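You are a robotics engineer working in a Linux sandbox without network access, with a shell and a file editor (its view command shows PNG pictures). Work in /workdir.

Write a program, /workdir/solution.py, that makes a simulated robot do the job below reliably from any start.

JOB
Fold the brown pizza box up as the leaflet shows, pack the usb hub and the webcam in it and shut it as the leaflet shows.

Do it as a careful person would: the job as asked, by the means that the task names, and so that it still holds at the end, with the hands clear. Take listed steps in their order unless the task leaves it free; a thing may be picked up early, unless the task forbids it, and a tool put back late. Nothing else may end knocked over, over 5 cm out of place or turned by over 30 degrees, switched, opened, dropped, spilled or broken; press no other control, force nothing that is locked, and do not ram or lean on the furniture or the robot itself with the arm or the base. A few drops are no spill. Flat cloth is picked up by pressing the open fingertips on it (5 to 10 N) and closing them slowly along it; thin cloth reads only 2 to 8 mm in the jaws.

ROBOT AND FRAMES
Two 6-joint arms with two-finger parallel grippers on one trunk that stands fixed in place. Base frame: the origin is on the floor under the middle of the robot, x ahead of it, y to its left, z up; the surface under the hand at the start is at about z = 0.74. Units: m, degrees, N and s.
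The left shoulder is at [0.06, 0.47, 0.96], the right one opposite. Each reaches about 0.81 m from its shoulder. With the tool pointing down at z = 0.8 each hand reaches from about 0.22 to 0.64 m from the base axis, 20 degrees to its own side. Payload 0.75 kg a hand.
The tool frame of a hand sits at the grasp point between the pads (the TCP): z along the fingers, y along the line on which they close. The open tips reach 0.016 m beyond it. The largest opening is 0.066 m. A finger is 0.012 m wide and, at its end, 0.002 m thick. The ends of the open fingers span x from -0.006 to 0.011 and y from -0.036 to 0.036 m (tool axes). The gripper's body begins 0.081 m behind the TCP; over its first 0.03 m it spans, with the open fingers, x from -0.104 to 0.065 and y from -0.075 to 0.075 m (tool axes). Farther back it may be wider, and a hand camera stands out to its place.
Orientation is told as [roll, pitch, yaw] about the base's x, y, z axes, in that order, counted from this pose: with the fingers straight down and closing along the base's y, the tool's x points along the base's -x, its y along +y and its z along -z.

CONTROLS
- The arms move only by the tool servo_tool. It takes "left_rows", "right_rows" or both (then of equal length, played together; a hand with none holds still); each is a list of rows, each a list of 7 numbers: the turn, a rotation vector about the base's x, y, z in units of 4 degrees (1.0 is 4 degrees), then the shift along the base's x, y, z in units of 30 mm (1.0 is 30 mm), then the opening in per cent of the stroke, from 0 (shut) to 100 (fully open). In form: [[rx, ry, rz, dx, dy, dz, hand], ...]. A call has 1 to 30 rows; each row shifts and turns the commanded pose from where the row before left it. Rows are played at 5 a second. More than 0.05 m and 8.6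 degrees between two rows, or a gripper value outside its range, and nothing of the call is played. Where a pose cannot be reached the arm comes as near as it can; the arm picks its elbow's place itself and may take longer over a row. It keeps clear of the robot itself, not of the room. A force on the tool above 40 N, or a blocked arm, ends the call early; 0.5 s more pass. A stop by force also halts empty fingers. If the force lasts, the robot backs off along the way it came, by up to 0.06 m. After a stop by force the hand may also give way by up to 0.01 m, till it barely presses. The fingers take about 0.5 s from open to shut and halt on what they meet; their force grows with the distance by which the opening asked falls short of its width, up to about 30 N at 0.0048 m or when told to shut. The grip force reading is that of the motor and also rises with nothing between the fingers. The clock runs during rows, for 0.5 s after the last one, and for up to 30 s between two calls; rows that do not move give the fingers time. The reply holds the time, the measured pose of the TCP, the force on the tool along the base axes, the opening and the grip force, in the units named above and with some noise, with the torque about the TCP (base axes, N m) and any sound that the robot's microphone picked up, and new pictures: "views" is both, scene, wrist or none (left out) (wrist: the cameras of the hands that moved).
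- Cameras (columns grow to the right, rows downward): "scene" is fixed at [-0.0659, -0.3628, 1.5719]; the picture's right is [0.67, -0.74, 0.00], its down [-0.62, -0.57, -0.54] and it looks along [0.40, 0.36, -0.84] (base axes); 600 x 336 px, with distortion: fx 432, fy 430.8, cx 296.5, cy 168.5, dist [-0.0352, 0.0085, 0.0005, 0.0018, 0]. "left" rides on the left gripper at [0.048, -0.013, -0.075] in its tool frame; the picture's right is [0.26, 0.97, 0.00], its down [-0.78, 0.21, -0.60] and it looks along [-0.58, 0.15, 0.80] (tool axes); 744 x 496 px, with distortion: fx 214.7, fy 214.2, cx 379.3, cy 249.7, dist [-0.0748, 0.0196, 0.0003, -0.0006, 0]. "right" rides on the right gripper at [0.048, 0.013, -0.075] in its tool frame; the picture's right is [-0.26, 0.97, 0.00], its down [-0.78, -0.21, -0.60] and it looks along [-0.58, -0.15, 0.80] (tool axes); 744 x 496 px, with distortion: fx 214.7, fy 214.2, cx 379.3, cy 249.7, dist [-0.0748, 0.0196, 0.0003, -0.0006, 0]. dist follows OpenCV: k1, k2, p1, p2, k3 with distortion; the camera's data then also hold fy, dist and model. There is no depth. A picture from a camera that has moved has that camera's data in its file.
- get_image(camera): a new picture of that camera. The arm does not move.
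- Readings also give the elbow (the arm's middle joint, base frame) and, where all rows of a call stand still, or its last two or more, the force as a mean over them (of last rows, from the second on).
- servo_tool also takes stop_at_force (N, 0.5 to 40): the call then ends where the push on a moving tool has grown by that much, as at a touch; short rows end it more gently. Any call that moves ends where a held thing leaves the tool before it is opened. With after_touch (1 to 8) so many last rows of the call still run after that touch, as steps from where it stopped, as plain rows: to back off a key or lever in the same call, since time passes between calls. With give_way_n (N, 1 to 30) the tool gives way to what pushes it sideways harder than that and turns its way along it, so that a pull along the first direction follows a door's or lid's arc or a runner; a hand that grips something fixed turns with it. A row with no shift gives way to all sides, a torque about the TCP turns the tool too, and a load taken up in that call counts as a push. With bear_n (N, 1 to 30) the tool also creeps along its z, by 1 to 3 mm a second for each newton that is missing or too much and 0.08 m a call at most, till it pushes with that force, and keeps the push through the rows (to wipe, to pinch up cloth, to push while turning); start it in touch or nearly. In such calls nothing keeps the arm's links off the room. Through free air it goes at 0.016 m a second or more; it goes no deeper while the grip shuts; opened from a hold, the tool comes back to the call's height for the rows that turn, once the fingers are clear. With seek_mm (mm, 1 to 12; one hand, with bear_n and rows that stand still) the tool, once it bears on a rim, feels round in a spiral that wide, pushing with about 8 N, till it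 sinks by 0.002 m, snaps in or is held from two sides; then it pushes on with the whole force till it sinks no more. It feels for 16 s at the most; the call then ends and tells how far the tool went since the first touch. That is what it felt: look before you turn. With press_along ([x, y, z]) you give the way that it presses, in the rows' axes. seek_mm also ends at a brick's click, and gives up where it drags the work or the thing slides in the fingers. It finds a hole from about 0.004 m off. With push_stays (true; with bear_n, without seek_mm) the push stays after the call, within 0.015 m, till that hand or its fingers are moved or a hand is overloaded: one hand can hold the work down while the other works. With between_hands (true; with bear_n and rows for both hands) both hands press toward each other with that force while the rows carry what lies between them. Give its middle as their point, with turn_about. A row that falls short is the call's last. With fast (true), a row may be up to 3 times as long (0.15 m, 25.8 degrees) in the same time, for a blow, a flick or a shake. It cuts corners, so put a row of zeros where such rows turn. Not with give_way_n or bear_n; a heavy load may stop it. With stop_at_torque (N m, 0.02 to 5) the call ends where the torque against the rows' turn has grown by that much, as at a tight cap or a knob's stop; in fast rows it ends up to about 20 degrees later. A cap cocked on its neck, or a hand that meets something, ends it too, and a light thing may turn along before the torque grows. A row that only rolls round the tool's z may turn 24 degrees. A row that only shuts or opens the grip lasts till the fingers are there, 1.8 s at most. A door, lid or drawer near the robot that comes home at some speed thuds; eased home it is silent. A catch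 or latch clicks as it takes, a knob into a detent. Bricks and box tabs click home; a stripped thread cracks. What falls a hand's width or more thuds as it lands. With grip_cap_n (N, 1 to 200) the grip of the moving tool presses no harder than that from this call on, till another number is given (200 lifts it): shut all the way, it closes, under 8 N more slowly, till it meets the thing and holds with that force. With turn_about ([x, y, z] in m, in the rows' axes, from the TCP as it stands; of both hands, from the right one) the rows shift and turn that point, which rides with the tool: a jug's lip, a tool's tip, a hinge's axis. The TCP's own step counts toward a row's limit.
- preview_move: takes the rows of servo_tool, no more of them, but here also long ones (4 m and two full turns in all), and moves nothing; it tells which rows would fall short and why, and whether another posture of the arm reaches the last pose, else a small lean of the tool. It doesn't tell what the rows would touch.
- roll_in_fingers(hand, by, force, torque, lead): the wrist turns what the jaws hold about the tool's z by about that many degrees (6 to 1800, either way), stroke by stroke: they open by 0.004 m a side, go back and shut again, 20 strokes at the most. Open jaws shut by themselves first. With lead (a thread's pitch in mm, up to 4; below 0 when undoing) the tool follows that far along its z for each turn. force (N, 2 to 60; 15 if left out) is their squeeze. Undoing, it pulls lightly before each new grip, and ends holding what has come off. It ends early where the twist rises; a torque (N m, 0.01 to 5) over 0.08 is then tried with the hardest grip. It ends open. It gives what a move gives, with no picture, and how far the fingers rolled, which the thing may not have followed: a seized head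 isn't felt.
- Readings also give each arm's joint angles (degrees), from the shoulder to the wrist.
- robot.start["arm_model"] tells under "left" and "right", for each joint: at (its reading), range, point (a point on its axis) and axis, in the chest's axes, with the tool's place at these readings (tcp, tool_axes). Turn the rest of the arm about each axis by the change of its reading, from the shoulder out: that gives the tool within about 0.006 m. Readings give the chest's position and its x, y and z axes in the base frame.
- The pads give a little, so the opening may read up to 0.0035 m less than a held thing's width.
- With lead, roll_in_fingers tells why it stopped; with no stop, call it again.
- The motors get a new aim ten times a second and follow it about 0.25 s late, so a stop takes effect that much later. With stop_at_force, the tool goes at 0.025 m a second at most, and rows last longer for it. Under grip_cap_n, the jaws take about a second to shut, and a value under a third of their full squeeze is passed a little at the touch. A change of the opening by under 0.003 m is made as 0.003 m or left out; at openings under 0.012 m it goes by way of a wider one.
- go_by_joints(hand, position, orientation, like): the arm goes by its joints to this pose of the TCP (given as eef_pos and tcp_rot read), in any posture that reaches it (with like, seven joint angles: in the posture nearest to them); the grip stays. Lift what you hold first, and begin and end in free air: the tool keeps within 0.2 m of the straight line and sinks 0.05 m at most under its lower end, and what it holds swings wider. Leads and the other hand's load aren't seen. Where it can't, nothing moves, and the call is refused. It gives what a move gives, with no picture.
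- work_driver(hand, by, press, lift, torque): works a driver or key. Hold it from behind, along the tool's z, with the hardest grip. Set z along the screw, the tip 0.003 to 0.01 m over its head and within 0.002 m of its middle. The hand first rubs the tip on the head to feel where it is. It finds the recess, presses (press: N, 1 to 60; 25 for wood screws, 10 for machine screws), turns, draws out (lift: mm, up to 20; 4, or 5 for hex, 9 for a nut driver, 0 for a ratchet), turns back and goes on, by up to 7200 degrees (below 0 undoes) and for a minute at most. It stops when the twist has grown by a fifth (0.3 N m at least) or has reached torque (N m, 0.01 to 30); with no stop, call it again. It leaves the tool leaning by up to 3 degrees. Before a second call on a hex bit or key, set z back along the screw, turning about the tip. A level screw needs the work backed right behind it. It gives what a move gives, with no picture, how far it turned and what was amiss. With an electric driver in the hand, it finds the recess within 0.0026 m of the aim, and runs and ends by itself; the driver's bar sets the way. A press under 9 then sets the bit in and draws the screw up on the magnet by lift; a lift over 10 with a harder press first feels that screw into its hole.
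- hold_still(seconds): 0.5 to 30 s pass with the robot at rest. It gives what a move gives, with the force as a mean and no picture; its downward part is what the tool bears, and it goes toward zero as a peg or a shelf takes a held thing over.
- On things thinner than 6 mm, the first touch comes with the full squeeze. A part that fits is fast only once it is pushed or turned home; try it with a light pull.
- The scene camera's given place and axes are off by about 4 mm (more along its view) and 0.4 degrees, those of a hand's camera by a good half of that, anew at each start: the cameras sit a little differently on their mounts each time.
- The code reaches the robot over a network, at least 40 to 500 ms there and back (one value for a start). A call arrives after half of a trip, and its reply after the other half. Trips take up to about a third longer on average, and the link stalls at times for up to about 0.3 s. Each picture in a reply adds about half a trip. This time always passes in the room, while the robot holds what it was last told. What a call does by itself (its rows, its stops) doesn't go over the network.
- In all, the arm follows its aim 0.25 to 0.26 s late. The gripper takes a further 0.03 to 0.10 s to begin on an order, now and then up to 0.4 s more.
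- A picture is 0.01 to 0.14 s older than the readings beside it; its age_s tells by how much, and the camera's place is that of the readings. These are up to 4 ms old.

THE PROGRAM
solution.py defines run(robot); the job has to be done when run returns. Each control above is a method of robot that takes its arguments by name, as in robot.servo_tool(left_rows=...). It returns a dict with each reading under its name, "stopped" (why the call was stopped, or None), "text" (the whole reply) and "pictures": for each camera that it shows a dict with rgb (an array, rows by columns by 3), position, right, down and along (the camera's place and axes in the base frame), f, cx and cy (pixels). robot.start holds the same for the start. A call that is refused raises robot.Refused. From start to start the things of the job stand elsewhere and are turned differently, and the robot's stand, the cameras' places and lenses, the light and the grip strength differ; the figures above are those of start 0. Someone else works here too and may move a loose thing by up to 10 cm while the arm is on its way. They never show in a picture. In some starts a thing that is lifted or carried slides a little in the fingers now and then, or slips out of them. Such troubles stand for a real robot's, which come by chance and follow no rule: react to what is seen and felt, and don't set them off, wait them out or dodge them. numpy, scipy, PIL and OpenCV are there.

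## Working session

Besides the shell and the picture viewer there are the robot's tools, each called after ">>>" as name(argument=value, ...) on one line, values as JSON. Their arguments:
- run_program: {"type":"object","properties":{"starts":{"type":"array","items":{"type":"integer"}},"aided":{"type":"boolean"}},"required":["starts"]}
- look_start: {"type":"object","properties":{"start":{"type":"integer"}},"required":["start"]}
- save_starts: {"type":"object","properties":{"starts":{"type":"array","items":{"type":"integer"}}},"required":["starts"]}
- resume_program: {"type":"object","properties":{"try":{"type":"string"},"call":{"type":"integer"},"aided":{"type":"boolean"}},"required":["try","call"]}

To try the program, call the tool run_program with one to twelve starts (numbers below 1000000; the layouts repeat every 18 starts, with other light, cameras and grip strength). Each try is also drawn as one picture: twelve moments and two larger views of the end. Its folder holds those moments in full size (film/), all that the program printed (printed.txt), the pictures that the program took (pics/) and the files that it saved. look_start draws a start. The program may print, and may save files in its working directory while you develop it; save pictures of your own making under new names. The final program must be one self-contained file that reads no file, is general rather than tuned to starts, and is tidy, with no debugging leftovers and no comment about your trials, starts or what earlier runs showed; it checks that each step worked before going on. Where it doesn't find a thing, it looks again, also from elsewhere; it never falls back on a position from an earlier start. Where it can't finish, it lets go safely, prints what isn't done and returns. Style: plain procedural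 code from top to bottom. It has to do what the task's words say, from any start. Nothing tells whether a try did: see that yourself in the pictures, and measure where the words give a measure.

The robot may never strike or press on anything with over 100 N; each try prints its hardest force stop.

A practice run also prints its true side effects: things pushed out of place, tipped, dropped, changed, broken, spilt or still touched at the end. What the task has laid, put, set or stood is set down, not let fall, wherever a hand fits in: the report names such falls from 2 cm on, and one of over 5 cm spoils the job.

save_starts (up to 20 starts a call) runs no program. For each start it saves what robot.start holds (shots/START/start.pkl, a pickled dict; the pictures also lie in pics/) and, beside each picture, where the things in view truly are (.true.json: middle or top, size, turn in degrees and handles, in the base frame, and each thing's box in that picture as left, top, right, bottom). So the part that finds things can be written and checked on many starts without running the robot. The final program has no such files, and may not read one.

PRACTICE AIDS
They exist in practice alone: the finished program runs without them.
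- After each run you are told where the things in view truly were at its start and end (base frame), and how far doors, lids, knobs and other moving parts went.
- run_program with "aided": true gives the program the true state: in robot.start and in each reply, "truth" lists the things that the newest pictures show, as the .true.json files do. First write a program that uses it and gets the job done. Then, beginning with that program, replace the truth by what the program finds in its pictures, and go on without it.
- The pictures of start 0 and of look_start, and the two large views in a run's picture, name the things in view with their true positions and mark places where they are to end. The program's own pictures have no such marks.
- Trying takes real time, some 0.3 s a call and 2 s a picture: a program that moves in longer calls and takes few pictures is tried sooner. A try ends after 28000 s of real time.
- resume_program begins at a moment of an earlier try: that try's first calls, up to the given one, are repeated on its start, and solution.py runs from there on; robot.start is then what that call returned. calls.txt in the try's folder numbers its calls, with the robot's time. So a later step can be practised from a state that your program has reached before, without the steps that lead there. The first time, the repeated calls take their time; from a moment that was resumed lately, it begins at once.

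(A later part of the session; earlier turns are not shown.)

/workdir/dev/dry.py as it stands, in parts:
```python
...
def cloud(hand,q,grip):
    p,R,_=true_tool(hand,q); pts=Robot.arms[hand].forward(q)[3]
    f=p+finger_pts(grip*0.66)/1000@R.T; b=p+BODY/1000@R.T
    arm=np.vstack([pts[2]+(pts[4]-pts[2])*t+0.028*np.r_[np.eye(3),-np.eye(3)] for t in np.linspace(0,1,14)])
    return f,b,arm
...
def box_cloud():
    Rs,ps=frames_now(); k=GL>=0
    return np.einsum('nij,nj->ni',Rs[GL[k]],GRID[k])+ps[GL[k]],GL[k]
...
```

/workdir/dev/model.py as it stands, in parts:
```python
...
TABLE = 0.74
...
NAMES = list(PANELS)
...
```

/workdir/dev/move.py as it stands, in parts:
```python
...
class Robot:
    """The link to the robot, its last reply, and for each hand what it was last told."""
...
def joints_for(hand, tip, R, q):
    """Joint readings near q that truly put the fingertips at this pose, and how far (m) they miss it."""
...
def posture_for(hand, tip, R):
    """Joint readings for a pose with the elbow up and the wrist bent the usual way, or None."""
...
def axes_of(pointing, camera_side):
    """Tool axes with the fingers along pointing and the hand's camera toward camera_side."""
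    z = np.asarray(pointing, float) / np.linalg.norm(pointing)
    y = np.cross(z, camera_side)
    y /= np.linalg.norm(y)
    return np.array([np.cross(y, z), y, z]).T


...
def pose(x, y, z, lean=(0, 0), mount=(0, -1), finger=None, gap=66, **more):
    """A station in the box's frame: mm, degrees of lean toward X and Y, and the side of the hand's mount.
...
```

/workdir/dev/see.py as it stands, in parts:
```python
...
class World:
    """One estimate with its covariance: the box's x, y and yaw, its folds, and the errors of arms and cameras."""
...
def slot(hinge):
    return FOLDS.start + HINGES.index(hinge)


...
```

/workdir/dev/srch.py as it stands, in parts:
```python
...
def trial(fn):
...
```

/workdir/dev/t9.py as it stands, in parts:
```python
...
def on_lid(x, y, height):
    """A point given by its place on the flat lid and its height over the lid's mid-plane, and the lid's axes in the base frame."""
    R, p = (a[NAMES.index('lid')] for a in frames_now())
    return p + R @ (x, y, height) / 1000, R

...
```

```bash
cd /workdir/dev; cat model.py arm.py see.py
```

```text
import math
import re
import numpy as np
import cv2
from scipy.spatial.transform import Rotation as Rot

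TABLE = 0.74
CARD = 0.003


def mirrored(half):
    return half + [(-x, y) for x, y in half[::-1]]


def make_panels():
    """Panel: parent, a point of its crease, the crease's axis and its outline, in mm on the flat blank."""
    panels = {'base': (None, (0, 0), (1, 0), mirrored([(81.5, -81.5), (81.5, 81.5)]))}
    panels['front'] = ('base', (0, -81.5), (-1, 0), mirrored([(82, -133.5), (82, -81.5)]))
    panels['top'] = ('front', (0, -132.6), (-1, 0), mirrored([(78.5, -139.3), (78.5, -133.5)]))
    panels['inner'] = ('top', (0, -139.3), (-1, 0),
                       mirrored([(27, -188), (28.5, -191), (60, -191), (61.5, -188), (75, -188), (78.5, -139.3)]))
    panels['back'] = ('base', (0, 81.5), (1, 0), mirrored([(82, 81.5), (82, 133.5)]))
    panels['lid'] = ('back', (0, 132.6), (1, 0), mirrored([(77.3, 133.5), (77.3, 286.2)]))
    panels['flap'] = ('lid', (0, 286.2), (1, 0), mirrored([(72, 286.2), (60.5, 328.5)]))
    for tag, s in (('+', 1), ('-', -1)):
        def flip(points):
            return [(s * x, y) for x, y in points][::s]
        panels['side' + tag] = ('base', (81.5 * s, 0), (0, -s), flip([(81.5, -78.3), (132.5, -78.3), (132.5, 78.3), (81.5, 78.3)]))
        panels['fear' + tag] = ('side' + tag, (0, -78.1), (-1, 0),
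                                flip([(84.7, -138.3), (120, -138.3), (130.5, -119), (130.5, -78.3), (84.7, -78.3)]))
        panels['bear' + tag] = ('side' + tag, (0, 78.1), (1, 0),
                                flip([(84.7, 78.3), (130.5, 78.3), (130.5, 117.5), (120.5, 136.5), (84.7, 136.5)]))
        panels['wing' + tag] = ('lid', (77 * s, 0), (0, -s),
                                flip([(77.3, 139.3), (80, 139.5), (94, 146), (107.5, 161), (120, 187), (120, 263.5), (77.3, 280)]))
    return panels


PANELS = make_panels()
NAMES = list(PANELS)
HINGES = NAMES[1:]
SLOTS = [[(x0, -77.6), (x0, -73), (x1, -73), (x1, -77.6)] for x0, x1 in ((26.3, 62.7), (-62.7, -26.3))]


def flat_labels():
    """A map of the flat blank in half millimetres that holds each panel's index, else -1."""
    labels = np.full((1100, 600), -1, np.int32)
    shapes = [(i, PANELS[n][3]) for i, n in enumerate(NAMES)] + [(-1, s) for s in SLOTS]
    for i, outline in shapes:
        cv2.fillPoly(labels, [np.round((np.array(outline) + (150, 200)) * 2).astype(np.int32)], i)
    return labels


LABELS = flat_labels()


def label_at(xy):
    col = np.clip(np.round(xy[..., 0] * 2000 + 300), 0, 599).astype(int)
    row = np.clip(np.round(xy[..., 1] * 2000 + 400), 0, 1099).astype(int)
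    return LABELS[row, col]


def edge_samples(step=5.0):
    """Points along all outlines: panel, place, direction, and the panel across the crease (or -1)."""
    rows = []
    shapes = [(i, PANELS[n][3]) for i, n in enumerate(NAMES)] + [(0, s if s[0][0] < s[2][0] else s[::-1]) for s in SLOTS]
    for i, outline in shapes:
        for a, b in zip(np.array(outline, float), np.roll(np.array(outline, float), -1, 0)):
            length = np.linalg.norm(b - a)
            if length < 8:
                continue
            n = max(1, int((length - 4) / step))
            for t in 2 + (np.arange(n) + 0.5) / n * (length - 4):
                rows.append([i, *(a + (b - a) * t / length) / 1000, *(b - a) / length])
    rows = np.array(rows)
    panel, place, along = rows[:, 0].astype(int), rows[:, 1:3], rows[:, 3:5]
    across = label_at(place + 0.001 * np.c_[along[:, 1], -along[:, 0]])
    joined = [k >= 0 and (PANELS[NAMES[k]][0] == NAMES[i] or PANELS[NAMES[i]][0] == NAMES[k]) for i, k in zip(panel, across)]
    return panel, place, along, np.where(joined, across, -1)


E_PANEL, E_PLACE, E_ALONG, E_ACROSS = edge_samples()


def turn(axis, degrees):
    axis = np.asarray(axis, float)
    return Rot.from_rotvec(axis / np.linalg.norm(axis) * math.radians(degrees)).as_matrix()


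def panel_frames(box, angles):
    """For each panel the turn and shift that take its flat mid-plane to its place in the base frame."""
    frames = {'base': (turn((0, 0, 1), box[2]), np.array([box[0], box[1], TABLE + CARD / 2]))}
    for name in HINGES:
        parent, point, axis, _ = PANELS[name]
        R, p = frames[parent]
        fold = turn((*axis, 0), angles[name])
        point = np.array([*point, 0]) / 1000
        frames[name] = (R @ fold, p + R @ (point - fold @ point))
    return np.array([frames[n][0] for n in NAMES]), np.array([frames[n][1] for n in NAMES])


def cast(frames, origin, rays):
    """The first panel that each ray meets, and after how many ray lengths."""
    Rs, ps = frames
    o = np.einsum('kji,kj->ki', Rs, origin - ps)
    d = np.einsum('kji,nj->kni', Rs, rays)
    t = -o[:, 2:3] / np.where(np.abs(d[..., 2]) < 1e-9, 1e-9, d[..., 2])
    hit = (label_at(o[:, None, :2] + t[..., None] * d[..., :2]) == np.arange(len(Rs))[:, None]) & (t > 0)
    t = np.where(hit, t, np.inf)
    return np.where(hit.any(0), t.argmin(0), -1), t.min(0)


def project(cam, points):
    d = np.asarray(points, float) - cam['position']
    z = d @ cam['along']
    x, y = d @ cam['right'] / np.maximum(z, 1e-4), d @ cam['down'] / np.maximum(z, 1e-4)
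    k1, k2, p1, p2, k3 = cam['dist']
    r2 = np.minimum(x * x + y * y, 9)
    s = 1 + r2 * (k1 + r2 * (k2 + r2 * k3))
    u = x * s + 2 * p1 * x * y + p2 * (r2 + 2 * x * x)
    v = y * s + 2 * p2 * x * y + p1 * (r2 + 2 * y * y)
    uv = np.stack([cam['f'] * u + cam['cx'], cam['fy'] * v + cam['cy']], -1)
    return np.where(((z < 0.005) | (r2 >= 9))[..., None], -1e4, uv)


def rays_of(cam, uv):
    K = np.array([[cam['f'], 0, cam['cx']], [0, cam['fy'], cam['cy']], [0, 0, 1.0]])
    xy = cv2.undistortPointsIter(np.asarray(uv, float).reshape(-1, 1, 2), K, np.asarray(cam['dist'], float), None, None,
                                 (cv2.TERM_CRITERIA_COUNT, 12, 0)).reshape(-1, 2)
    return xy[:, :1] * cam['right'] + xy[:, 1:] * cam['down'] + cam['along']

DOWN = np.diag([-1.0, 1.0, -1.0])
JOINTS = [0, 1, 3, 4, 5, 6]


def from_angles(roll, pitch, yaw):
    return Rot.from_euler('xyz', [roll, pitch, yaw], degrees=True).as_matrix() @ DOWN


def rotvec(R):
    return Rot.from_matrix(R).as_rotvec()


def from_rotvec(v):
    return Rot.from_rotvec(v).as_matrix()


def spin(axis, radians):
    x, y, z = axis
    K = np.array([[0, -z, y], [z, 0, -x], [-y, x, 0]])
    return np.eye(3) + math.sin(radians) * K + (1 - math.cos(radians)) * K @ K


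class Arm:
    """The chain of one arm in the base frame; joint angles are in radians."""

    def __init__(self, start, hand):
        model, chest = start['arm_model'][hand], np.array(start['chest position'])
        axes = np.array(start['chest axes'], float)
        self.zero = np.radians(model['at'])[JOINTS]
        self.limits = np.radians(model['range'])[JOINTS]
        self.points = np.array(model['point'])[JOINTS] @ axes + chest
        self.axes = np.array(model['axis'])[JOINTS] @ axes
        self.axes /= np.linalg.norm(self.axes, axis=1)[:, None]
        self.tcp = np.array(model['tcp']) @ axes + chest
        self.tool = Rot.from_matrix((np.array(model['tool_axes']) @ axes).T).as_matrix()

    def forward(self, q):
        """The TCP, the tool's axes, the Jacobian and the joints' places."""
        R, p, axes, points = np.eye(3), np.zeros(3), [], []
        for axis, point, angle in zip(self.axes, self.points, q - self.zero):
            axes.append(R @ axis)
            points.append(p + R @ point)
            R = R @ spin(axis, angle)
            p = points[-1] - R @ point
        tcp = p + R @ self.tcp
        axes, points = np.array(axes), np.array(points)
        return tcp, R @ self.tool, np.r_[np.cross(axes, tcp - points).T, axes.T], points

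    def solve(self, p, R, q):
        """Joint angles near q for this pose, and how far (m) they miss it."""
        for _ in range(40):
            at, axes, J, _ = self.forward(q)
            miss = np.r_[p - at, 0.2 * rotvec(R @ axes.T)]
            if np.linalg.norm(miss) < 5e-5:
                break
            J = J * np.array([1, 1, 1, 0.2, 0.2, 0.2])[:, None]
            step = np.linalg.solve(J.T @ J + 1e-5 * np.eye(6), J.T @ miss)
            q = np.clip(q + step * min(1, 0.4 / np.abs(step).max()), self.limits[:, 0], self.limits[:, 1])
        return q, np.linalg.norm(miss)


HANDS = ('left', 'right')
BOX, FOLDS = slice(0, 3), slice(3, 17)
ERRORS = {'left': slice(17, 41), 'right': slice(41, 65), 'scene': slice(65, 71)}
# A hand's errors: joint zeros, turn and shift of the shoulder, of the camera on its mount, and a local rest.
HAND_SPREAD = np.array([0.02, 0.03, 0.03, 0.04, 0.04, 0.04] + [0.012] * 3 + [0.006] * 3
                       + [0.004] * 3 + [0.002] * 3 + [0.003] * 3 + [0.0007] * 3)
SPREAD = np.r_[np.zeros(17), HAND_SPREAD, HAND_SPREAD, [0.007] * 3, [0.004] * 3]


class World:
    """One estimate with its covariance: the box's x, y and yaw, its folds, and the errors of arms and cameras."""
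    x = np.zeros(len(SPREAD))
    cov = np.diag(SPREAD ** 2)
    white = {}


def doubt(index, spread, value=None):
    """Forgets what is known of some entries, but for a value and its spread."""
    index = np.arange(len(World.x))[index]
    World.cov[index, :] = 0
    World.cov[:, index] = 0
    World.cov[index, index] = np.square(spread)
    if value is not None:
        World.x[index] = value


def loosen(index, spread):
    index = np.arange(len(World.x))[index]
    World.cov[index, index] += np.square(spread)


def slot(hinge):
    return FOLDS.start + HINGES.index(hinge)


def fold(hinge):
    return World.x[slot(hinge)]


def frames_now(**folds):
    return panel_frames(World.x[BOX], dict(zip(HINGES, World.x[FOLDS]), **folds))


def true_tool(hand, q):
    """Where the TCP truly is at these joint readings, the tool's axes and the Jacobian."""
    arm, e = Robot.arms[hand], World.x[ERRORS[hand]]
    p, R, J, _ = arm.forward(q + e[:6])
    stand = from_rotvec(e[6:9])
    return arm.points[1] + stand @ (p - arm.points[1]) + e[9:12] + e[21:24], from_rotvec(e[18:21]) @ stand @ R, J


def descends(name, hinge):
    return name == hinge or (name != 'base' and descends(PANELS[name][0], hinge))


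CARRIES = np.array([[descends(n, h) for h in HINGES] for n in NAMES])


def learn_white(name, cam):
    """The colour of the table in this camera, from the commonest bright tint on the table's plane."""
    h, w = cam['rgb'].shape[:2]
    v, u = np.mgrid[2:h:5, 2:w:5].reshape(2, -1)
    rays = rays_of(cam, np.c_[u, v])
    spot = cam['position'] + rays * ((TABLE - cam['position'][2]) / np.minimum(rays[:, 2:], -1e-3))
    colour = cv2.blur(cam['rgb'], (5, 5))[v, u].astype(float) + 1
    keep = (spot[:, 0] > 0.15) & (spot[:, 0] < 0.65) & (np.abs(spot[:, 1] - 0.1) < 0.5)
    colour = colour[keep]
    colour = colour[colour[:, 2] >= np.percentile(colour[:, 2], 85)]
    World.white[name] = np.median(colour / colour[:, 1:2], 0)


def prepare(name, reply):
    """A camera's picture in a reply, with maps of how brown and how light each pixel is."""
    cam = reply['pictures'][name]
    rgb = cv2.GaussianBlur(cam['rgb'].astype(np.float32), (0, 0), 0.8) / World.white[name].astype(np.float32)
    view = dict(cam, name=name, balanced=rgb, tint=rgb[..., 0] - rgb[..., 2], light=rgb.mean(2))
    if name in HANDS:
        p, R = read_pose(name, reply)
        view['q'] = read_joints(name, reply)
        view['mount'] = R.T @ np.array([cam['position'] - p, cam['right'], cam['down'], cam['along']]).T
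    return view


def cardness(tint, light):
    """+1 on card, -1 on bright grey, 0 where it is too dark to tell."""
    return np.clip((tint / (light + 2) - 0.2) / 0.12, -1, 1) * np.clip((light - 38) / 14, 0, 1)


def sample(image, uv):
    flat = uv.reshape(-1, uv.shape[-2], 2).astype(np.float32)
    out = cv2.remap(image, flat[..., 0], flat[..., 1], cv2.INTER_LINEAR, borderMode=cv2.BORDER_CONSTANT, borderValue=0)
    return out.reshape(uv.shape[:-1] + image.shape[2:])


def true_camera(view):
    """The camera as estimated; 'levers' tells how each of its errors turns and shifts it."""
    e = World.x[ERRORS[view['name']]]
    if view['name'] == 'scene':
        place, axes = view['position'] + e[3:], from_rotvec(e[:3]) @ np.array([view['right'], view['down'], view['along']]).T
        levers = np.eye(6)
    else:
        p, R, J = true_tool(view['name'], view['q'])
        place, axes = p + R @ (view['mount'][:, 0] + e[15:18]), R @ from_rotvec(e[12:15]) @ view['mount'][:, 1:]
        eye, none = np.eye(3), np.zeros((3, 3))
        shoulder = Robot.arms[view['name']].points[1]
        levers = np.block([[J[3:], eye, none, R, none, eye, none],
                           [J[:3] + np.cross(J[3:].T, place - p).T, np.cross(eye, place - shoulder).T, eye, none, R,
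                            np.cross(eye, place - p).T, eye]])
    return dict(view, position=place, right=axes[:, 0], down=axes[:, 1], along=axes[:, 2], levers=levers)


def table_map(view, image, height=TABLE, step=0.004):
    """An image laid onto a level plane; rows run along x from 0, columns along y from -0.5."""
    x, y = np.mgrid[0:0.8:step, -0.5:0.75:step]
    return sample(image, project(true_camera(view), np.stack([x, y, np.full_like(x, height)], -1)))


def find_blank(views):
    """Slides and turns the blank's outline over the brown on the table; gives the share that fits."""
    step, half = 0.004, 90
    seen = np.clip(sum(table_map(v, cardness(v['tint'], v['light']), TABLE + CARD) for v in views), -1, 1)
    seen = cv2.copyMakeBorder(seen, half, half, half, half, cv2.BORDER_CONSTANT, value=0)
    grid = np.moveaxis(np.mgrid[-half:half + 1, -half:half + 1], 0, -1) * step
    best = (-1, None)
    for yaw in range(-180, 180, 3):
        inside = (label_at(grid @ turn((0, 0, 1), yaw)[:2, :2]) >= 0).astype(np.float32)
        shape = 2 * inside - cv2.dilate(inside, np.ones((9, 9)))
        score = cv2.matchTemplate(seen, shape, cv2.TM_CCORR) / np.abs(shape).sum()
        i, j = np.unravel_index(score.argmax(), score.shape)
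        if score[i, j] > best[0]:
            best = (score[i, j], np.array([i * step, j * step - 0.5, yaw]))
    doubt(BOX, (0.012, 0.012, 3), best[1])
    return best[0]


def visible_edges(cam, frames):
    """The model's edge points that this camera sees: panel, place, pixel, outward normal and kind.

    Kind 0 stands against something else than card, 1 against card, and 2 is a crease that is nearly flat."""
    Rs, ps = frames
    R, eye = Rs[E_PANEL], cam['position']
    mid = ps[E_PANEL] + np.einsum('nij,nj->ni', R[:, :, :2], E_PLACE)
    along = np.einsum('nij,nj->ni', R[:, :, :2], E_ALONG)
    face = R[:, :, 2] * np.sign(np.einsum('ni,ni->n', R[:, :, 2], eye - mid))[:, None]
    out = np.cross(along, R[:, :, 2])
    sight = (eye - mid) / np.linalg.norm(eye - mid, axis=1)[:, None]
    crease = E_ACROSS >= 0
    shows_cut = (np.einsum('ni,ni->n', out, sight) > 0) & ~crease
    point = mid + face * np.where(shows_cut, -CARD / 2, CARD / 2)[:, None]
    uv = project(cam, point)
    tangent = project(cam, point + 0.001 * along) - uv
    size = np.linalg.norm(tangent, axis=1)
    normal = np.c_[tangent[:, 1], -tangent[:, 0]] / np.maximum(size, 1e-6)[:, None]
    normal *= np.sign(np.einsum('ni,ni->n', normal, project(cam, point + 0.001 * out) - uv) + 1e-12)[:, None]
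    h, w = cam['rgb'].shape[:2]
    ok = (uv[:, 0] > 4) & (uv[:, 0] < w - 5) & (uv[:, 1] > 4) & (uv[:, 1] < h - 5) & (size > 0.15)
    index = np.flatnonzero(ok)
    if len(index) == 0:
        return index, point[index], uv[index], normal[index], index
    first, reach = cast(frames, eye, mid[index] - 0.0015 * out[index] - eye)
    shown = (first == E_PANEL[index]) | ((1 - reach) * np.linalg.norm(mid[index] - eye, axis=1) < 0.0025)
    beyond, _ = cast(frames, eye, rays_of(cam, uv[index] + 3 * normal[index]))
    bend = np.einsum('ni,ni->n', R[index, :, 2], Rs[E_ACROSS[index], :, 2])
    kind = np.where(beyond < 0, 0, np.where(crease[index] & (bend > 0.95), 2, 1))
    twice = crease[index] & (beyond == E_ACROSS[index]) & (E_ACROSS[index] > E_PANEL[index])
    keep = shown & ~twice
    index = index[keep]
    return E_PANEL[index], point[index], uv[index], normal[index], kind[keep]


def edge_strength(view, uv, normal, kind, reach):
    """How much the picture looks like each edge, at each whole pixel along its normal."""
    offsets = np.arange(-reach - 4, reach + 5)
    tangent = np.c_[-normal[:, 1], normal[:, 0]]
    spots = uv[:, None, None] + normal[:, None, None] * offsets[:, None] + tangent[:, None, None] * np.array([-2, 0, 2])[:, None, None]
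    tint, light = sample(view['tint'], spots).mean(1), sample(view['light'], spots).mean(1)
    n = 2 * reach + 1

    def at(a, shift):
        return a[:, 4 + shift:4 + shift + n]
    card = cardness(tint, light)
    inner, outer = (at(card, -3) + at(card, -4)) / 2, np.minimum(at(card, 2), np.minimum(at(card, 3), at(card, 4)))
    against_table = (at(tint, -1) - at(tint, 1)) / (0.2 * at(light, -3) + 4) * np.clip(inner * 2, 0, 1) * np.clip(-outer * 2, 0, 1)
    both = np.clip(2 * np.minimum(at(card, -3), at(card, 3)), 0, 1)
    against_card = np.abs(at(light, -1) - at(light, 1)) / (0.1 * at(light, 0) + 3) * both
    line = (np.minimum(at(light, -4), at(light, 4)) - at(light, 0)) / (0.08 * at(light, 0) + 2) * both
    return np.choose(kind[:, None], [against_table, against_card, line])


def match_edges(cam, frames, reach):
    """For each visible edge point, how far along its normal the picture has that edge, and how surely."""
    panel, point, uv, normal, kind = visible_edges(cam, frames)
    if len(panel) == 0:
        return panel, point, uv, normal, np.zeros(0), np.zeros(0)
    strength = edge_strength(cam, uv, normal, kind, reach + 1)
    offsets = np.arange(-reach, reach + 1)
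    peaks = (strength[:, 1:-1] >= strength[:, :-2]) & (strength[:, 1:-1] >= strength[:, 2:])
    best = (np.minimum(strength[:, 1:-1], 1) * peaks * (1 - 0.5 * np.abs(offsets) / reach)).argmax(1)
    rows = np.arange(len(best))
    a, b, c = strength[rows, best], strength[rows, best + 1], strength[rows, best + 2]
    offset = offsets[best] + np.clip(0.5 * (a - c) / np.minimum(a - 2 * b + c, -1e-6), -0.5, 0.5)
    sure = np.clip((b - 0.25) / 0.4, 0, 1) * peaks[rows, best] * np.choose(kind, [1.0, 0.5 * (reach <= 8), 0.3 * (reach <= 4)])
    return panel, point, uv, normal, offset, sure


def hinge_lines(frames):
    Rs, ps = frames
    axes = np.array([Rs[NAMES.index(h)] @ (*PANELS[h][2], 0) for h in HINGES])
    points = np.array([ps[NAMES.index(h)] + Rs[NAMES.index(h)] @ (*PANELS[h][1], 0) / 1000 for h in HINGES])
    return axes, points


def fit(views, reaches=(16, 10, 6, 4, 3, 3)):
    """Updates the estimate till the model's edges lie on those of the pictures.

    Gives how many edge points agree at the end, and how many were in sight."""
    prior, size = World.x.copy(), len(World.x)
    for reach in reaches:
        frames = frames_now()
        axes, pivots = hinge_lines(frames)
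        blocks = []
        for view in views:
            cam = true_camera(view)
            panel, point, uv, normal, offset, sure = match_edges(cam, frames, reach)
            pull = np.stack([np.einsum('ni,ni->n', project(cam, point + 1e-4 * e) - uv, normal) / 1e-4 for e in np.eye(3)], 1)
            J = np.zeros((len(panel), size))
            J[:, :2] = pull[:, :2]
            J[:, 2] = np.radians(np.cross(point - (*World.x[:2], 0), pull)[:, 2])
            J[:, FOLDS] = np.radians(np.einsum('nhi,hi->nh', np.cross(point[:, None] - pivots, pull[:, None]), axes)) * CARRIES[panel]
            J[:, ERRORS[view['name']]] = -np.c_[np.cross(point - cam['position'], pull), pull] @ cam['levers']
            blocks.append((J, offset, sure))
        J, offset, sure = (np.concatenate(b) for b in zip(*blocks))
        miss = offset
        offset = offset + J @ (World.x - prior)
        for scale in (reach, reach / 2, reach / 4, max(reach / 6, 0.8)):
            weight = sure / (1 + (miss / scale) ** 2) ** 2 / (1 + reach / 3) ** 2
            cov = np.linalg.solve(np.eye(size) + World.cov @ (J.T @ (J * weight[:, None])), World.cov)
            change = cov @ (J.T @ (weight * offset))
            miss = offset - J @ change
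        World.x = prior + change
    World.cov = (cov + cov.T) / 2
    return float(np.sum(sure * (np.abs(miss) < 1.5))), len(sure)


FINGER_OUTLINE = np.array([(-12.57, 2.87, -19), (-0.79, -0.23, 15.52), (9.0, 0.2, 16.56), (16.27, 15.09, -19)]) / 1000


def seat_camera(view, opening):
    """Finds how a hand's camera sits on its mount from the outline of the open fingers in its picture."""
    shares = (np.linspace(0.05, 0.9, 12), np.linspace(0.25, 0.75, 5), np.linspace(0.1, 0.95, 12))
    half = np.array([(a + (b - a) * t + (0, opening / 2, 0), (b - a) / np.linalg.norm(b - a))
                     for a, b, ts in zip(FINGER_OUTLINE, FINGER_OUTLINE[1:], shares) for t in ts])
    points, along = np.r_[half, half * (1, -1, 1)].transpose(1, 0, 2)
    middles = np.sign(points) * (0, opening / 2 + 0.003, 0) + (0.004, 0, 0)
    spread, e = HAND_SPREAD[12:18], np.zeros(6)

    def pixels(e, points):
        right, down, ahead = (from_rotvec(e[:3]) @ view['mount'][:, 1:]).T
        return project(dict(view, position=view['mount'][:, 0] + e[3:], right=right, down=down, along=ahead), points)
    for reach in (14, 10, 6, 4, 3, 3):
        uv = pixels(e, points)
        normal = (pixels(e, points + 0.001 * along) - uv)[:, ::-1] * (1, -1)
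        normal *= (np.sign(np.sum((uv - pixels(e, middles)) * normal, 1)) / np.linalg.norm(normal, axis=1))[:, None]
        offsets = np.arange(-reach, reach + 0.1, 0.25)
        light = sample(view['light'], uv[:, None] + normal[:, None] * offsets[:, None])
        rise = light[:, 4:] - light[:, :-4]
        J = np.stack([np.sum((pixels(e + 1e-5 * k, points) - uv) * normal, 1) / 1e-5 for k in np.eye(6)], 1)
        miss = offsets[2:-2][rise.argmax(1)]
        offset, sure = miss + J @ e, np.clip((rise.max(1) - 4) / 8, 0, 1)
        for scale in (reach, reach / 2, max(reach / 4, 0.7)):
            weight = sure / (1 + (miss / scale) ** 2) ** 2
            cov = np.linalg.inv(np.diag(spread ** -2.0) + J.T @ (J * weight[:, None]))
            e = cov @ (J.T @ (weight * offset))
            miss = offset - J @ e
    if np.sum(sure * (np.abs(miss) < 1)) > 0.4 * len(points):
        index = np.arange(12, 18) + ERRORS[view['name']].start
        World.x[index], World.cov[np.ix_(index, index)] = e, cov
```

```bash
cd /workdir/dev; cat dbg.py tb.py dry.py tmp.py srch.py build.sh
```

```text
import pickle
LOG = []


def overlay(view, scale=1.5, gain=1.4):
    im = cv2.resize(np.clip(view['rgb'][:, :, ::-1] * gain, 0, 255).astype(np.uint8), None, fx=scale, fy=scale, interpolation=cv2.INTER_CUBIC)
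    panel, point, uv, normal, offset, sure = match_edges(true_camera(view), frames_now(), 3)
    for p, o, s in zip(uv, offset, sure):
        col = (0, 255, 0) if s > 0.1 and abs(o) < 1.5 else (0, 0, 255)
        cv2.circle(im, tuple(np.round(((p + 0.5) * scale - 0.5) * 4).astype(int)), 4, col, -1, shift=2)
    return im


def in_box(p):
    return box_axes().T @ (p - at(0, 0, 0)) * 1000


class Dbg:
    calls = 0
    looks = 0
    quiet = False
    last = {}


def fmt(a, d=1):
    return '(' + ' '.join('%.*f' % (d, v) for v in a) + ')'


def true_folds(reply):
    out = {}
    names = {'front wall': 'front', 'wall top': 'top', 'inner wall': 'inner', 'back wall': 'back', 'lid': 'lid', 'lid flap': 'flap',
             'right side': 'side+', 'left side': 'side-', 'right front ear': 'fear+', 'left front ear': 'fear-',
             'right back ear': 'bear+', 'left back ear': 'bear-', 'right lid wing': 'wing+', 'left lid wing': 'wing-'}
    t = reply.get('truth') or []
    for thing in (t['things'] if isinstance(t, dict) else t):
        n = thing['name'][16:]
        if thing['name'].startswith('brown pizza box') and n in names:
            out[names[n]] = thing['now']
        if thing['name'] in ('usb hub', 'webcam'):
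            out[thing['name']] = (*thing['centre'], thing['yaw'], thing.get('tilt', 0))
        if thing['name'] == 'brown pizza box':
            out['box'] = (*thing['centre'], thing['yaw'], thing['tilt'])
    return out


def trace(paths, call):
    r = Robot.reply
    Dbg.calls += 1
    entry = dict(kind='move', call=Dbg.n, reply={k: v for k, v in r.items() if k != 'pictures'}, x=World.x.copy(), hands={})
    for h in paths:
        entry['hands'][h] = dict(aim=Robot.aim[h], command=Robot.command[h], way=Robot.way[h], bias=Robot.bias[h], force=paths[h][-1][1], q=read_joints(h, r))
        if not Dbg.quiet:
            extra = [l for l in r['text'].split('\n') if not l.startswith(('left', 'right', 'chest', 'clock', 'truth', 'pictures'))]
            print('#%d %.0fs %s %s miss %s w %.0f %s' % (Dbg.n, r['clock'], h[0], fmt(in_box(tip_now(h)[0]), 0), fmt(in_box(tip_now(h)[0]) - in_box(aimed_tip(h)[0]), 0),
                  r[h + '_gripper_width'] * 1000, ' '.join(l for l in extra if not l.startswith('stops so far'))[:200]))
    for l in r['text'].split('\n'):
        if 'sound' in l or 'click' in l or 'thud' in l: print('   #%d' % Dbg.n, l[:150])
    LOG.append(entry)


def shown(views, result):
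    Dbg.looks += 1
    for v in views:
        cv2.imwrite('v%03d_%s.jpg' % (Dbg.looks, v['name']), overlay(v))
    LOG.append(dict(kind='look', call=Dbg.n, n=Dbg.looks, x=World.x.copy(), cov=World.cov.copy(), truth=Dbg.truth,
                    views=[{k: w for k, w in v.items() if k not in ('balanced', 'tint', 'light')} for v in views]))
    t = Dbg.truth
    print('  #%d look %d %s %d/%d' % (Dbg.n, Dbg.looks, ''.join(v['name'][0] for v in views), *result), 'box', fmt(World.x[:3] * (1000, 1000, 1), 0),
          'T', fmt(np.array(t['box']) * (1000, 1000, 1000, 1, 1), 0) if 'box' in t and (np.hypot(*(World.x[:2] - t['box'][:2])) > 0.005 or t['box'][4] > 1) else '',
          ' '.join('%s %.0f%s' % (h, t.get(h, fold(h)), '' if abs(t.get(h, 999) - fold(h)) < 3 else '?' if h not in t else '(est %.0f)' % fold(h)) for h in HINGES if h in t and abs(t[h] - Dbg.last.get(h, 0)) > 1.5 or h in t and abs(t[h] - fold(h)) >= 3))
    Dbg.last.update({h: t[h] for h in HINGES if h in t and abs(t[h] - Dbg.last.get(h, 0)) > 1.5})


def dump(**more):
    pickle.dump(dict(first={k: Dbg.start[k] for k in ('arm_model', 'chest position', 'chest axes')}, start={}, log=LOG, white=World.white, **more), open('log.pkl', 'wb'))


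class Counted:
    """Counts the calls as calls.txt does, and keeps the newest truth."""
    def __init__(self, robot, n=0):
        self.robot, self.start, self.Refused = robot, robot.start, robot.Refused
        Dbg.n, Dbg.truth = n, true_folds(robot.start)

    def __getattr__(self, name):
        def call(**kw):
            r = getattr(self.robot, name)(**kw)
            Dbg.n += 1
            if r.get('pictures'):
                Dbg.truth = true_folds(r)
            return r
        return call


def checkpoint(name, quiet=False, **more):
    state = dict(n=Dbg.n, looks=Dbg.looks, world={k: v for k, v in vars(World).items() if not k.startswith('__')},
                 robot={k: v for k, v in vars(Robot).items() if not k.startswith('__') and k not in ('link', 'reply', 'arms')},
                 reply={k: v for k, v in Robot.reply.items() if k != 'pictures'},
                 start={k: Dbg.start[k] for k in ('arm_model', 'chest position', 'chest axes')}, more=more)
    pickle.dump(state, open('cp_%s.pkl' % name, 'wb'))
    if not quiet: print('== checkpoint %s at call %d' % (name, Dbg.n))


def restore(robot, blob):
    import base64
    state = pickle.loads(base64.b64decode(blob))
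    for k, v in state['world'].items():
        setattr(World, k, v)
    for k, v in state['robot'].items():
        setattr(Robot, k, v)
    Dbg.start, Dbg.looks = state['start'], state['looks']
    Robot.arms = {h: Arm(state['start'], h) for h in HANDS}
    Robot.link = Counted(robot, state['n'])
    Robot.reply = dict(state['reply'], **{k: v for k, v in robot.start.items() if k != 'pictures'})
    return state['more']

def begin(robot):
    Dbg.start = robot.start
    connect(Counted(robot))
    for c in ('scene', 'left', 'right'):
        learn_white(c, robot.start['pictures'][c])
    for h in HANDS:
        seat_camera(prepare(h, robot.start), robot.start[h + '_gripper_width'])
    find_blank([prepare('scene', robot.start)])
    look('scene', reaches=(8, 5, 3, 3))
    for h in HANDS:
        look(h, reaches=(36, 30, 24, 16, 10, 6, 4, 3, 3))

def peek(*hands, **expected):
    loosen(BOX, (0.002, 0.002, 1))
    for h in hands:
        if h not in Robot.reply.get('pictures', {}):
            Robot.reply = dict(Robot.reply, pictures=dict(Robot.reply.get('pictures', {}), **Robot.link.get_image(camera=h)['pictures']))
    t = Dbg.truth
    for k in HINGES:
        if k in t: doubt(slot(k), 1, t[k])
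    if 'box' in t and (np.hypot(*(World.x[:2] - t['box'][:2])) > 0.006 or abs(World.x[2] - t['box'][3]) > 2):
        doubt(BOX, (0.002, 0.002, 1), (*t['box'][:2], t['box'][3]))
    look(*hands)
    checkpoint(str(Dbg.n), quiet=True)

def run(robot):
    try:
        if BLOB:
            rest(robot, **restore(robot, BLOB))
        else:
            main(robot)
    except Trouble as e:
        print('TROUBLE', e)
    except Exception:
        import traceback; print(traceback.format_exc())
    dump()

def told(out):
    tip, R = tip_now('left'); o = R[:, 1] * np.sign(R[:, 1] @ out)
    print('     inner', fmt(in_box(inner_tip('left', out))), 'tilt %.1f' % math.degrees(math.asin(o[2])), 'gf', Robot.reply['left_gripper_force'])
"""Kinematic dry run: reach and clearances."""
from lib import *
from scipy.spatial import cKDTree
import sys
def box_pts(x0,x1,y0,y1,z0,z1,step=8):
    g=np.stack(np.meshgrid(*[np.linspace(a,b,max(2,int((b-a)/step)+2)) for a,b in((x0,x1),(y0,y1),(z0,z1))],indexing='ij'),-1)
    m=np.ones(g.shape[:3],bool); m[1:-1,1:-1,1:-1]=False; return g[m]
BODY=np.vstack([box_pts(-20,20,-72,72,-97,-77),box_pts(-40,10,-17,17,-132,-97),box_pts(-118,-40,-22,22,-136,-95),box_pts(40,65,-26,26,-91,-69),box_pts(-25,25,-25,25,-225,-132)])
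def finger_pts(w):
    out=[]
    for z in np.r_[16:-53:-3]:
        d=16-z; x0,x1=-0.8-0.36*d,9+(0.21*d if d<35 else 7.3+0.38*(d-35)); y0,y1=0.08*d,1+0.42*d if d<60 else 26
        out+= [(x,y,z) for x in np.linspace(x0,x1,4) for y in (y0,y1)]
    out=np.vstack([out,box_pts(-20,20,0,24,-77,-55)]); out[:,1]+=w/2
    return np.vstack([out,out*(1,-1,1)])
def cloud(hand,q,grip):
    p,R,_=true_tool(hand,q); pts=Robot.arms[hand].forward(q)[3]
    f=p+finger_pts(grip*0.66)/1000@R.T; b=p+BODY/1000@R.T
    arm=np.vstack([pts[2]+(pts[4]-pts[2])*t+0.028*np.r_[np.eye(3),-np.eye(3)] for t in np.linspace(0,1,14)])
    return f,b,arm
GRID=[np.array([(x,y,0) for x in np.arange(-135,135,4) for y in np.arange(-192,330,4)])/1000][0]; GL=label_at(GRID[:,:2])
def box_cloud():
    Rs,ps=frames_now(); k=GL>=0
    return np.einsum('nij,nj->ni',Rs[GL[k]],GRID[k])+ps[GL[k]],GL[k]
class Dry:
    worst={}; verbose=False; q={}; leaf=0.505; trail=[]
def note(key,val,extra=''):
    if val<Dry.worst.get(key,(9,))[0]: Dry.worst[key]=(val,extra)
def play(paths,views=None,**opt):
    n=max(len(p) for p in paths.values()); bc,bl=box_cloud(); tree=cKDTree(bc)
    for i in range(n):
        for h,p in paths.items():
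            q,force,grip=p[min(i,len(p)-1)]; Robot.aim[h],Robot.force[h],Robot.grip[h]=q,force,grip
        C={h:cloud(h,Robot.aim[h],Robot.grip[h]) for h in HANDS}
        AL,AR=np.vstack(C['left']),np.vstack(C['right']); dd,ii=cKDTree(AL).query(AR); note('hands',dd.min(),'at'+fmt(in_box(AR[dd.argmin()]),0)+' '+list(paths)[0][0]+fmt(in_box(aimed_tip(list(paths)[0])[0]),0))
        for h in paths:
            f,b,a=C[h]; al=np.vstack(C[h]); q=Robot.aim[h]; tp=fmt(in_box(aimed_tip(h)[0]),0)
            note('table',np.vstack([b,a])[:,2].min()-TABLE,h[0]+tp)
            note('platform',np.maximum(al[:,0]-0.177,al[:,2]-0.835).min(),h[0]+tp)
            k=(al[:,2]<1.02)&(al[:,1]>-0.22)&(al[:,1]<0.48)
            if k.any(): note('leaflet',((Dry.leaf+(al[k,2]-TABLE)*0.727-al[k,0])*0.81).min(),h[0]+tp)
            dd,ii=tree.query(np.vstack([b,a])); note('body-box',dd.min(),h[0]+tp+NAMES[bl[ii[dd.argmin()]]])
            note('bend',q[4]*180/math.pi/1000,h[0]+tp); note('elbow',q[2]*180/math.pi/1000,h[0]+tp)
            note('limit',np.minimum(q-Robot.arms[h].limits[:,0],Robot.arms[h].limits[:,1]-q).min()*180/math.pi/1000,h[0]+tp+fmt(np.degrees(q),0))
            if Dry.verbose and i==n-1: print('   ',h,tp,fmt(np.degrees(q),0))
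    Dry.trail.append({h:(Robot.aim[h],Robot.grip[h]) for h in HANDS}|{'x':World.x.copy()})
    for h in HANDS: Robot.reply[h+'_gripper_width']=Robot.grip[h]*0.00066
    Robot.reply['clock']=Robot.reply.get('clock',0)+n*0.2+0.7; Dbg.n+=1+n//30
def read_joints(hand,reply): return Robot.aim.get(hand,np.radians(reply[hand+'_joint angles'])[JOINTS])
def checkpoint(name,**more):
    print('%-8s'%name,' '.join('%s %.0f%s'%(k,v*1000,' ['+e+']' if v<{'bend':0.015,'elbow':0.02,'limit':0.005}.get(k,0.012) else '') for k,(v,e) in Dry.worst.items()),'calls',Dbg.n); Dry.worst={}
def peek(*a,**folds):
    for k,v in folds.items(): World.x[slot(k)]=v
def look(*a,**k): return []
def dry_start(s=12,box=None):
    Robot.aim.clear(); d=offline(s); Robot.reply=dict(d); Dbg.n=0; Dry.worst={}; Dry.trail=[]; Dbg.dry=True
    b=truth(s)['brown pizza box']; World.x[:3]=box if box is not None else (*b['centre'][:2],b['yaw'])
def draw(states,name='/workdir/my/a.png',k=1100):
    rows=[]
    for st in states:
        World.x=st['x']; bc,bl=box_cloud(); C={h:np.vstack(cloud(h,*st[h])) for h in HANDS}; row=[]
        for ax,ay,oy in(((0,-1,0),(1,0,0),0.5),((0,-1,0),(0,0,1),0.88),((1,0,0),(0,0,1),0.88)):
            im=np.full((400,560,3),255,np.uint8)
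            for P,col in((bc,(60,120,190)),(C['left'],(200,0,0)),(C['right'],(0,130,0))):
                Q=(P-at(0,40,0))@box_axes(); u=(280+Q@ax*k).astype(int); v=(400*oy-Q@ay*k).astype(int); ok=(u>0)&(u<559)&(v>0)&(v<399); im[v[ok],u[ok]]=col; im[v[ok]+1,u[ok]]=col
            cv2.rectangle(im,(0,0),(559,399),(0,0,0)); row.append(im)
        rows.append(np.hstack(row))
    cv2.imwrite(name,np.vstack(rows))
import lib
for _k in ('play','read_joints','checkpoint','peek','look'): setattr(lib,_k,globals()[_k])
def use(*files):
    for f in files: exec(compile(open('/workdir/dev/'+f).read(),f,'exec'),lib.__dict__)
    for _k in ('play','read_joints','checkpoint','peek','look'): setattr(lib,_k,globals()[_k])
lib.tip_now=lib.aimed_tip; lib.told=lambda *a:None; lib.begin=lambda r:None
from dry import *
import sys, base64
use('steps.py','t9.py')
class L:
    def hold_still(self, seconds): return Robot.reply
st=pickle.load(open('/workdir/'+sys.argv[1],'rb'))
dry_start(12,st['world']['x'][:3]); Robot.link=L(); Robot.arms={h: Arm(st['start'], h) for h in HANDS}
World.x=st['world']['x'].copy()
for k,v in st['robot'].items(): setattr(Robot,k,v)
lib.press_for=lambda h,f:f*0.7
import io,contextlib
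o=io.StringIO()
with contextlib.redirect_stdout(o):
    try: lib.rest(None)
    except Trouble as e: print('TROUBLE',e); import traceback; print(traceback.format_exc()[-700:])
print('\n'.join(l for l in o.getvalue().split('\n') if not l.startswith('     ')))
from dry import *
import sys, io, contextlib, copy, itertools
use('steps.py','t9.py')
class L:
    def hold_still(self, seconds): return Robot.reply
st=pickle.load(open('/workdir/runs/049_start12/cp_back_ears.pkl','rb'))
def trial(fn):
    dry_start(12,st['world']['x'][:3]); Robot.link=L(); Robot.arms={h: Arm(st['start'], h) for h in HANDS}
    World.x=st['world']['x'].copy()
    for k,v in st['robot'].items(): setattr(Robot,k,copy.deepcopy(v))
    lib.press_for=lambda h,f:f*0.7
    o=io.StringIO()
    with contextlib.redirect_stdout(o):
        try: fn()
        except Trouble as e: print('TROUBLE',e)
    return '\n'.join(l for l in o.getvalue().split('\n') if l and not l.startswith('     '))
def hold(hand,x,y,lean,mount):
    s=pose(x,y,4.5,(0,lean),(0,mount)); lib.approach(hand,s,90,0.09); go(hand,[s])
if __name__=='__main__':
  for yc,xh,yh,lean,mount in [(-.09,20,175,-26,-1),(-.09,0,175,-26,-1),(-.09,0,185,-30,-1),(-.08,0,190,-33,-1),(-.08,15,190,-33,-1)]:
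    def fn():
        lib.withdraw('right'); lib.park('left')
        World.x[:3]=(0.34,yc,-1); hold('right',-xh,yh,lean,mount); checkpoint('hold'); lib.stand_up('wing+',153); checkpoint('w+')
        lib.park('left'); lib.withdraw('right'); World.x[:3]=(0.372,yc,0); hold('right',xh,yh,lean,mount); Dry.worst={}; lib.stand_up('wing-',153); checkpoint('w-')
    print(yc,xh,yh,lean,mount); print(trial(fn))
#!/bin/bash
# build.sh files...   (CP=runs/x/cp_name.pkl embeds a checkpoint)
cd /workdir/dev; cat model.py arm.py see.py move.py "$@" > ../solution.py
if [ -n "$CP" ]; then python3 -c "
import base64,pickle,sys
b=open('/workdir/$CP','rb').read(); open('/workdir/solution.py','a').write('\nBLOB = %r\n' % base64.b64encode(b).decode()); print('resume at call', pickle.loads(b)['n'])"
else echo "BLOB = None" >> ../solution.py; fi
python3 -c "import ast;ast.parse(open('/workdir/solution.py').read())"
```

View /workdir/start0/pics/000_scene.png

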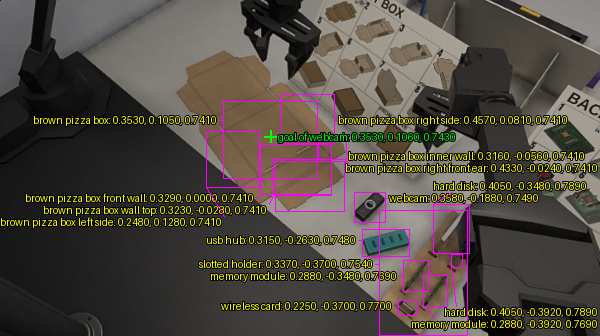

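```bash
cd /workdir/dev; cat > s2.py <<'EOF'
from srch import *
def station(hinge, angle, tilt, sgn, r=0.033, y=250):
    s = 1 if '+' in hinge else -1
    point, R = lib.on_lid(77*s, y, 0); out, up, along = s*R[:,0], R[:,2], R[:,1]
    a, t = math.radians(angle), math.radians(tilt)
    panel = math.cos(a)*out + math.sin(a)*up
    side = math.sin(t)*along - math.cos(t)*panel
    return dict(tip=point + r*panel, axes=axes_of(-math.cos(t)*along - math.sin(t)*panel, sgn*side))
def ev(hinge, box, back, lid, tilt, sgn, a0, a1, r=0.03):
    World.x[:3]=box; World.x[slot('back')]=back; World.x[slot('lid')]=lid; World.x[slot('flap')]=8
    World.x[slot('wing+')]=0 if hinge=='wing+' else 95; World.x[slot('wing-')]=0
    s=pose(0,-76,55,(0,-40),(0,1)); qr=posture_for('right',s['tip'],s['axes'])
    if qr is None: return None
    RC=cKDTree(np.vstack(cloud('right',qr,90)))
    w=dict(leaf=9,plat=9,box=9,fing=9,hands=9,bend=999,lim=999,step=0); q=None
    for a in np.arange(a0,a1+1,15):
        World.x[slot(hinge)]=a; s=station(hinge,a,tilt,sgn,r)
        if q is None:
            q=posture_for('left',s['tip'],s['axes'])
            if q is None: return None
        else:
            q0=q; q,m=joints_for('left',s['tip'],s['axes'],q)
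            if m>0.002 or q[4]<0.15: return None
            w['step']=max(w['step'],np.degrees(np.abs(q-q0).max()))
        f,b,ar=cloud('left',q,4); al=np.vstack([f,b,ar]); bc,bl=box_cloud()
        k=(al[:,2]<1.02)
        w['leaf']=min(w['leaf'],((0.505+(al[k,2]-TABLE)*0.727-al[k,0])*0.81).min())
        w['plat']=min(w['plat'],np.maximum(al[:,0]-0.177,al[:,2]-0.835).min())
        w['box']=min(w['box'],cKDTree(bc).query(b)[0].min())
        w['fing']=min(w['fing'],cKDTree(bc[bl!=NAMES.index(hinge)]).query(f)[0].min())
        w['hands']=min(w['hands'],RC.query(al)[0].min())
        w['bend']=min(w['bend'],np.degrees(q[4])); w['lim']=min(w['lim'],np.degrees(np.minimum(q-Robot.arms['left'].limits[:,0],Robot.arms['left'].limits[:,1]-q).min()))
        w['minx']=min(w.get('minx',9),al[:,0].min())
    return ' '.join('%s %.0f'%(k,v*(1 if k in('bend','lim','step') else 1000)) for k,v in w.items())
trial(lambda:None)
if __name__=='__main__':
  for back,lid in((40,0),(45,18)):
    for tilt in (30,45):
      for sgn in (1,-1):
        for box in ((0.35,-0.07,0),(0.39,-0.07,0),(0.37,0.0,0)):
            r=[ev(h,box,back,lid,tilt,sgn,0,150) for h in('wing+','wing-')]
            if any(r): print(back+lid,tilt,sgn,box,'+',r[0],'| -',r[1])
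EOF
python3 s2.py
```

```text
40 30 1 (0.35, -0.07, 0) + None | - leaf 157 plat 4 box 2 fing 1 hands 181 bend 13 lim 17 step 65 minx 56
40 30 1 (0.39, -0.07, 0) + leaf -59 plat 108 box 1 fing 1 hands 181 bend 9 lim 8 step 45 minx 148 | - None
40 30 -1 (0.37, 0.0, 0) + leaf 13 plat 139 box 2 fing 1 hands 219 bend 14 lim 9 step 58 minx 131 | - None
40 45 1 (0.35, -0.07, 0) + leaf -55 plat 70 box 2 fing 2 hands 140 bend 18 lim 1 step 46 minx 114 | - leaf 137 plat -9 box 1 fing 2 hands 140 bend 34 lim 30 step 30 minx 46
40 45 1 (0.39, -0.07, 0) + None | - leaf 104 plat -7 box 1 fing 2 hands 140 bend 29 lim 31 step 35 minx 64
40 45 1 (0.37, 0.0, 0) + leaf -71 plat 82 box 2 fing 2 hands 140 bend 10 lim 2 step 75 minx 115 | - leaf 120 plat -7 box 1 fing 2 hands 140 bend 28 lim 17 step 39 minx 47
63 30 1 (0.35, -0.07, 0) + None | - leaf 168 plat 50 box 2 fing 1 hands 85 bend 26 lim 39 step 18 minx 51
63 30 1 (0.39, -0.07, 0) + None | - leaf 135 plat 64 box 2 fing 1 hands 85 bend 22 lim 34 step 18 minx 64
63 30 1 (0.37, 0.0, 0) + leaf -12 plat 113 box 1 fing 1 hands 85 bend 34 lim 15 step 12 minx 122 | - leaf 151 plat 57 box 2 fing 1 hands 85 bend 19 lim 36 step 22 minx 43
63 30 -1 (0.37, 0.0, 0) + None | - leaf 190 plat 60 box 2 fing 1 hands 137 bend 18 lim 2 step 21 minx 43
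63 45 1 (0.35, -0.07, 0) + None | - leaf 142 plat 30 box 1 fing 2 hands 51 bend 43 lim 23 step 21 minx 42
63 45 1 (0.39, -0.07, 0) + None | - leaf 109 plat 30 box 1 fing 2 hands 51 bend 38 lim 16 step 23 minx 57
63 45 1 (0.37, 0.0, 0) + None | - leaf 126 plat 30 box 1 fing 2 hands 51 bend 39 lim 27 step 24 minx 44
```

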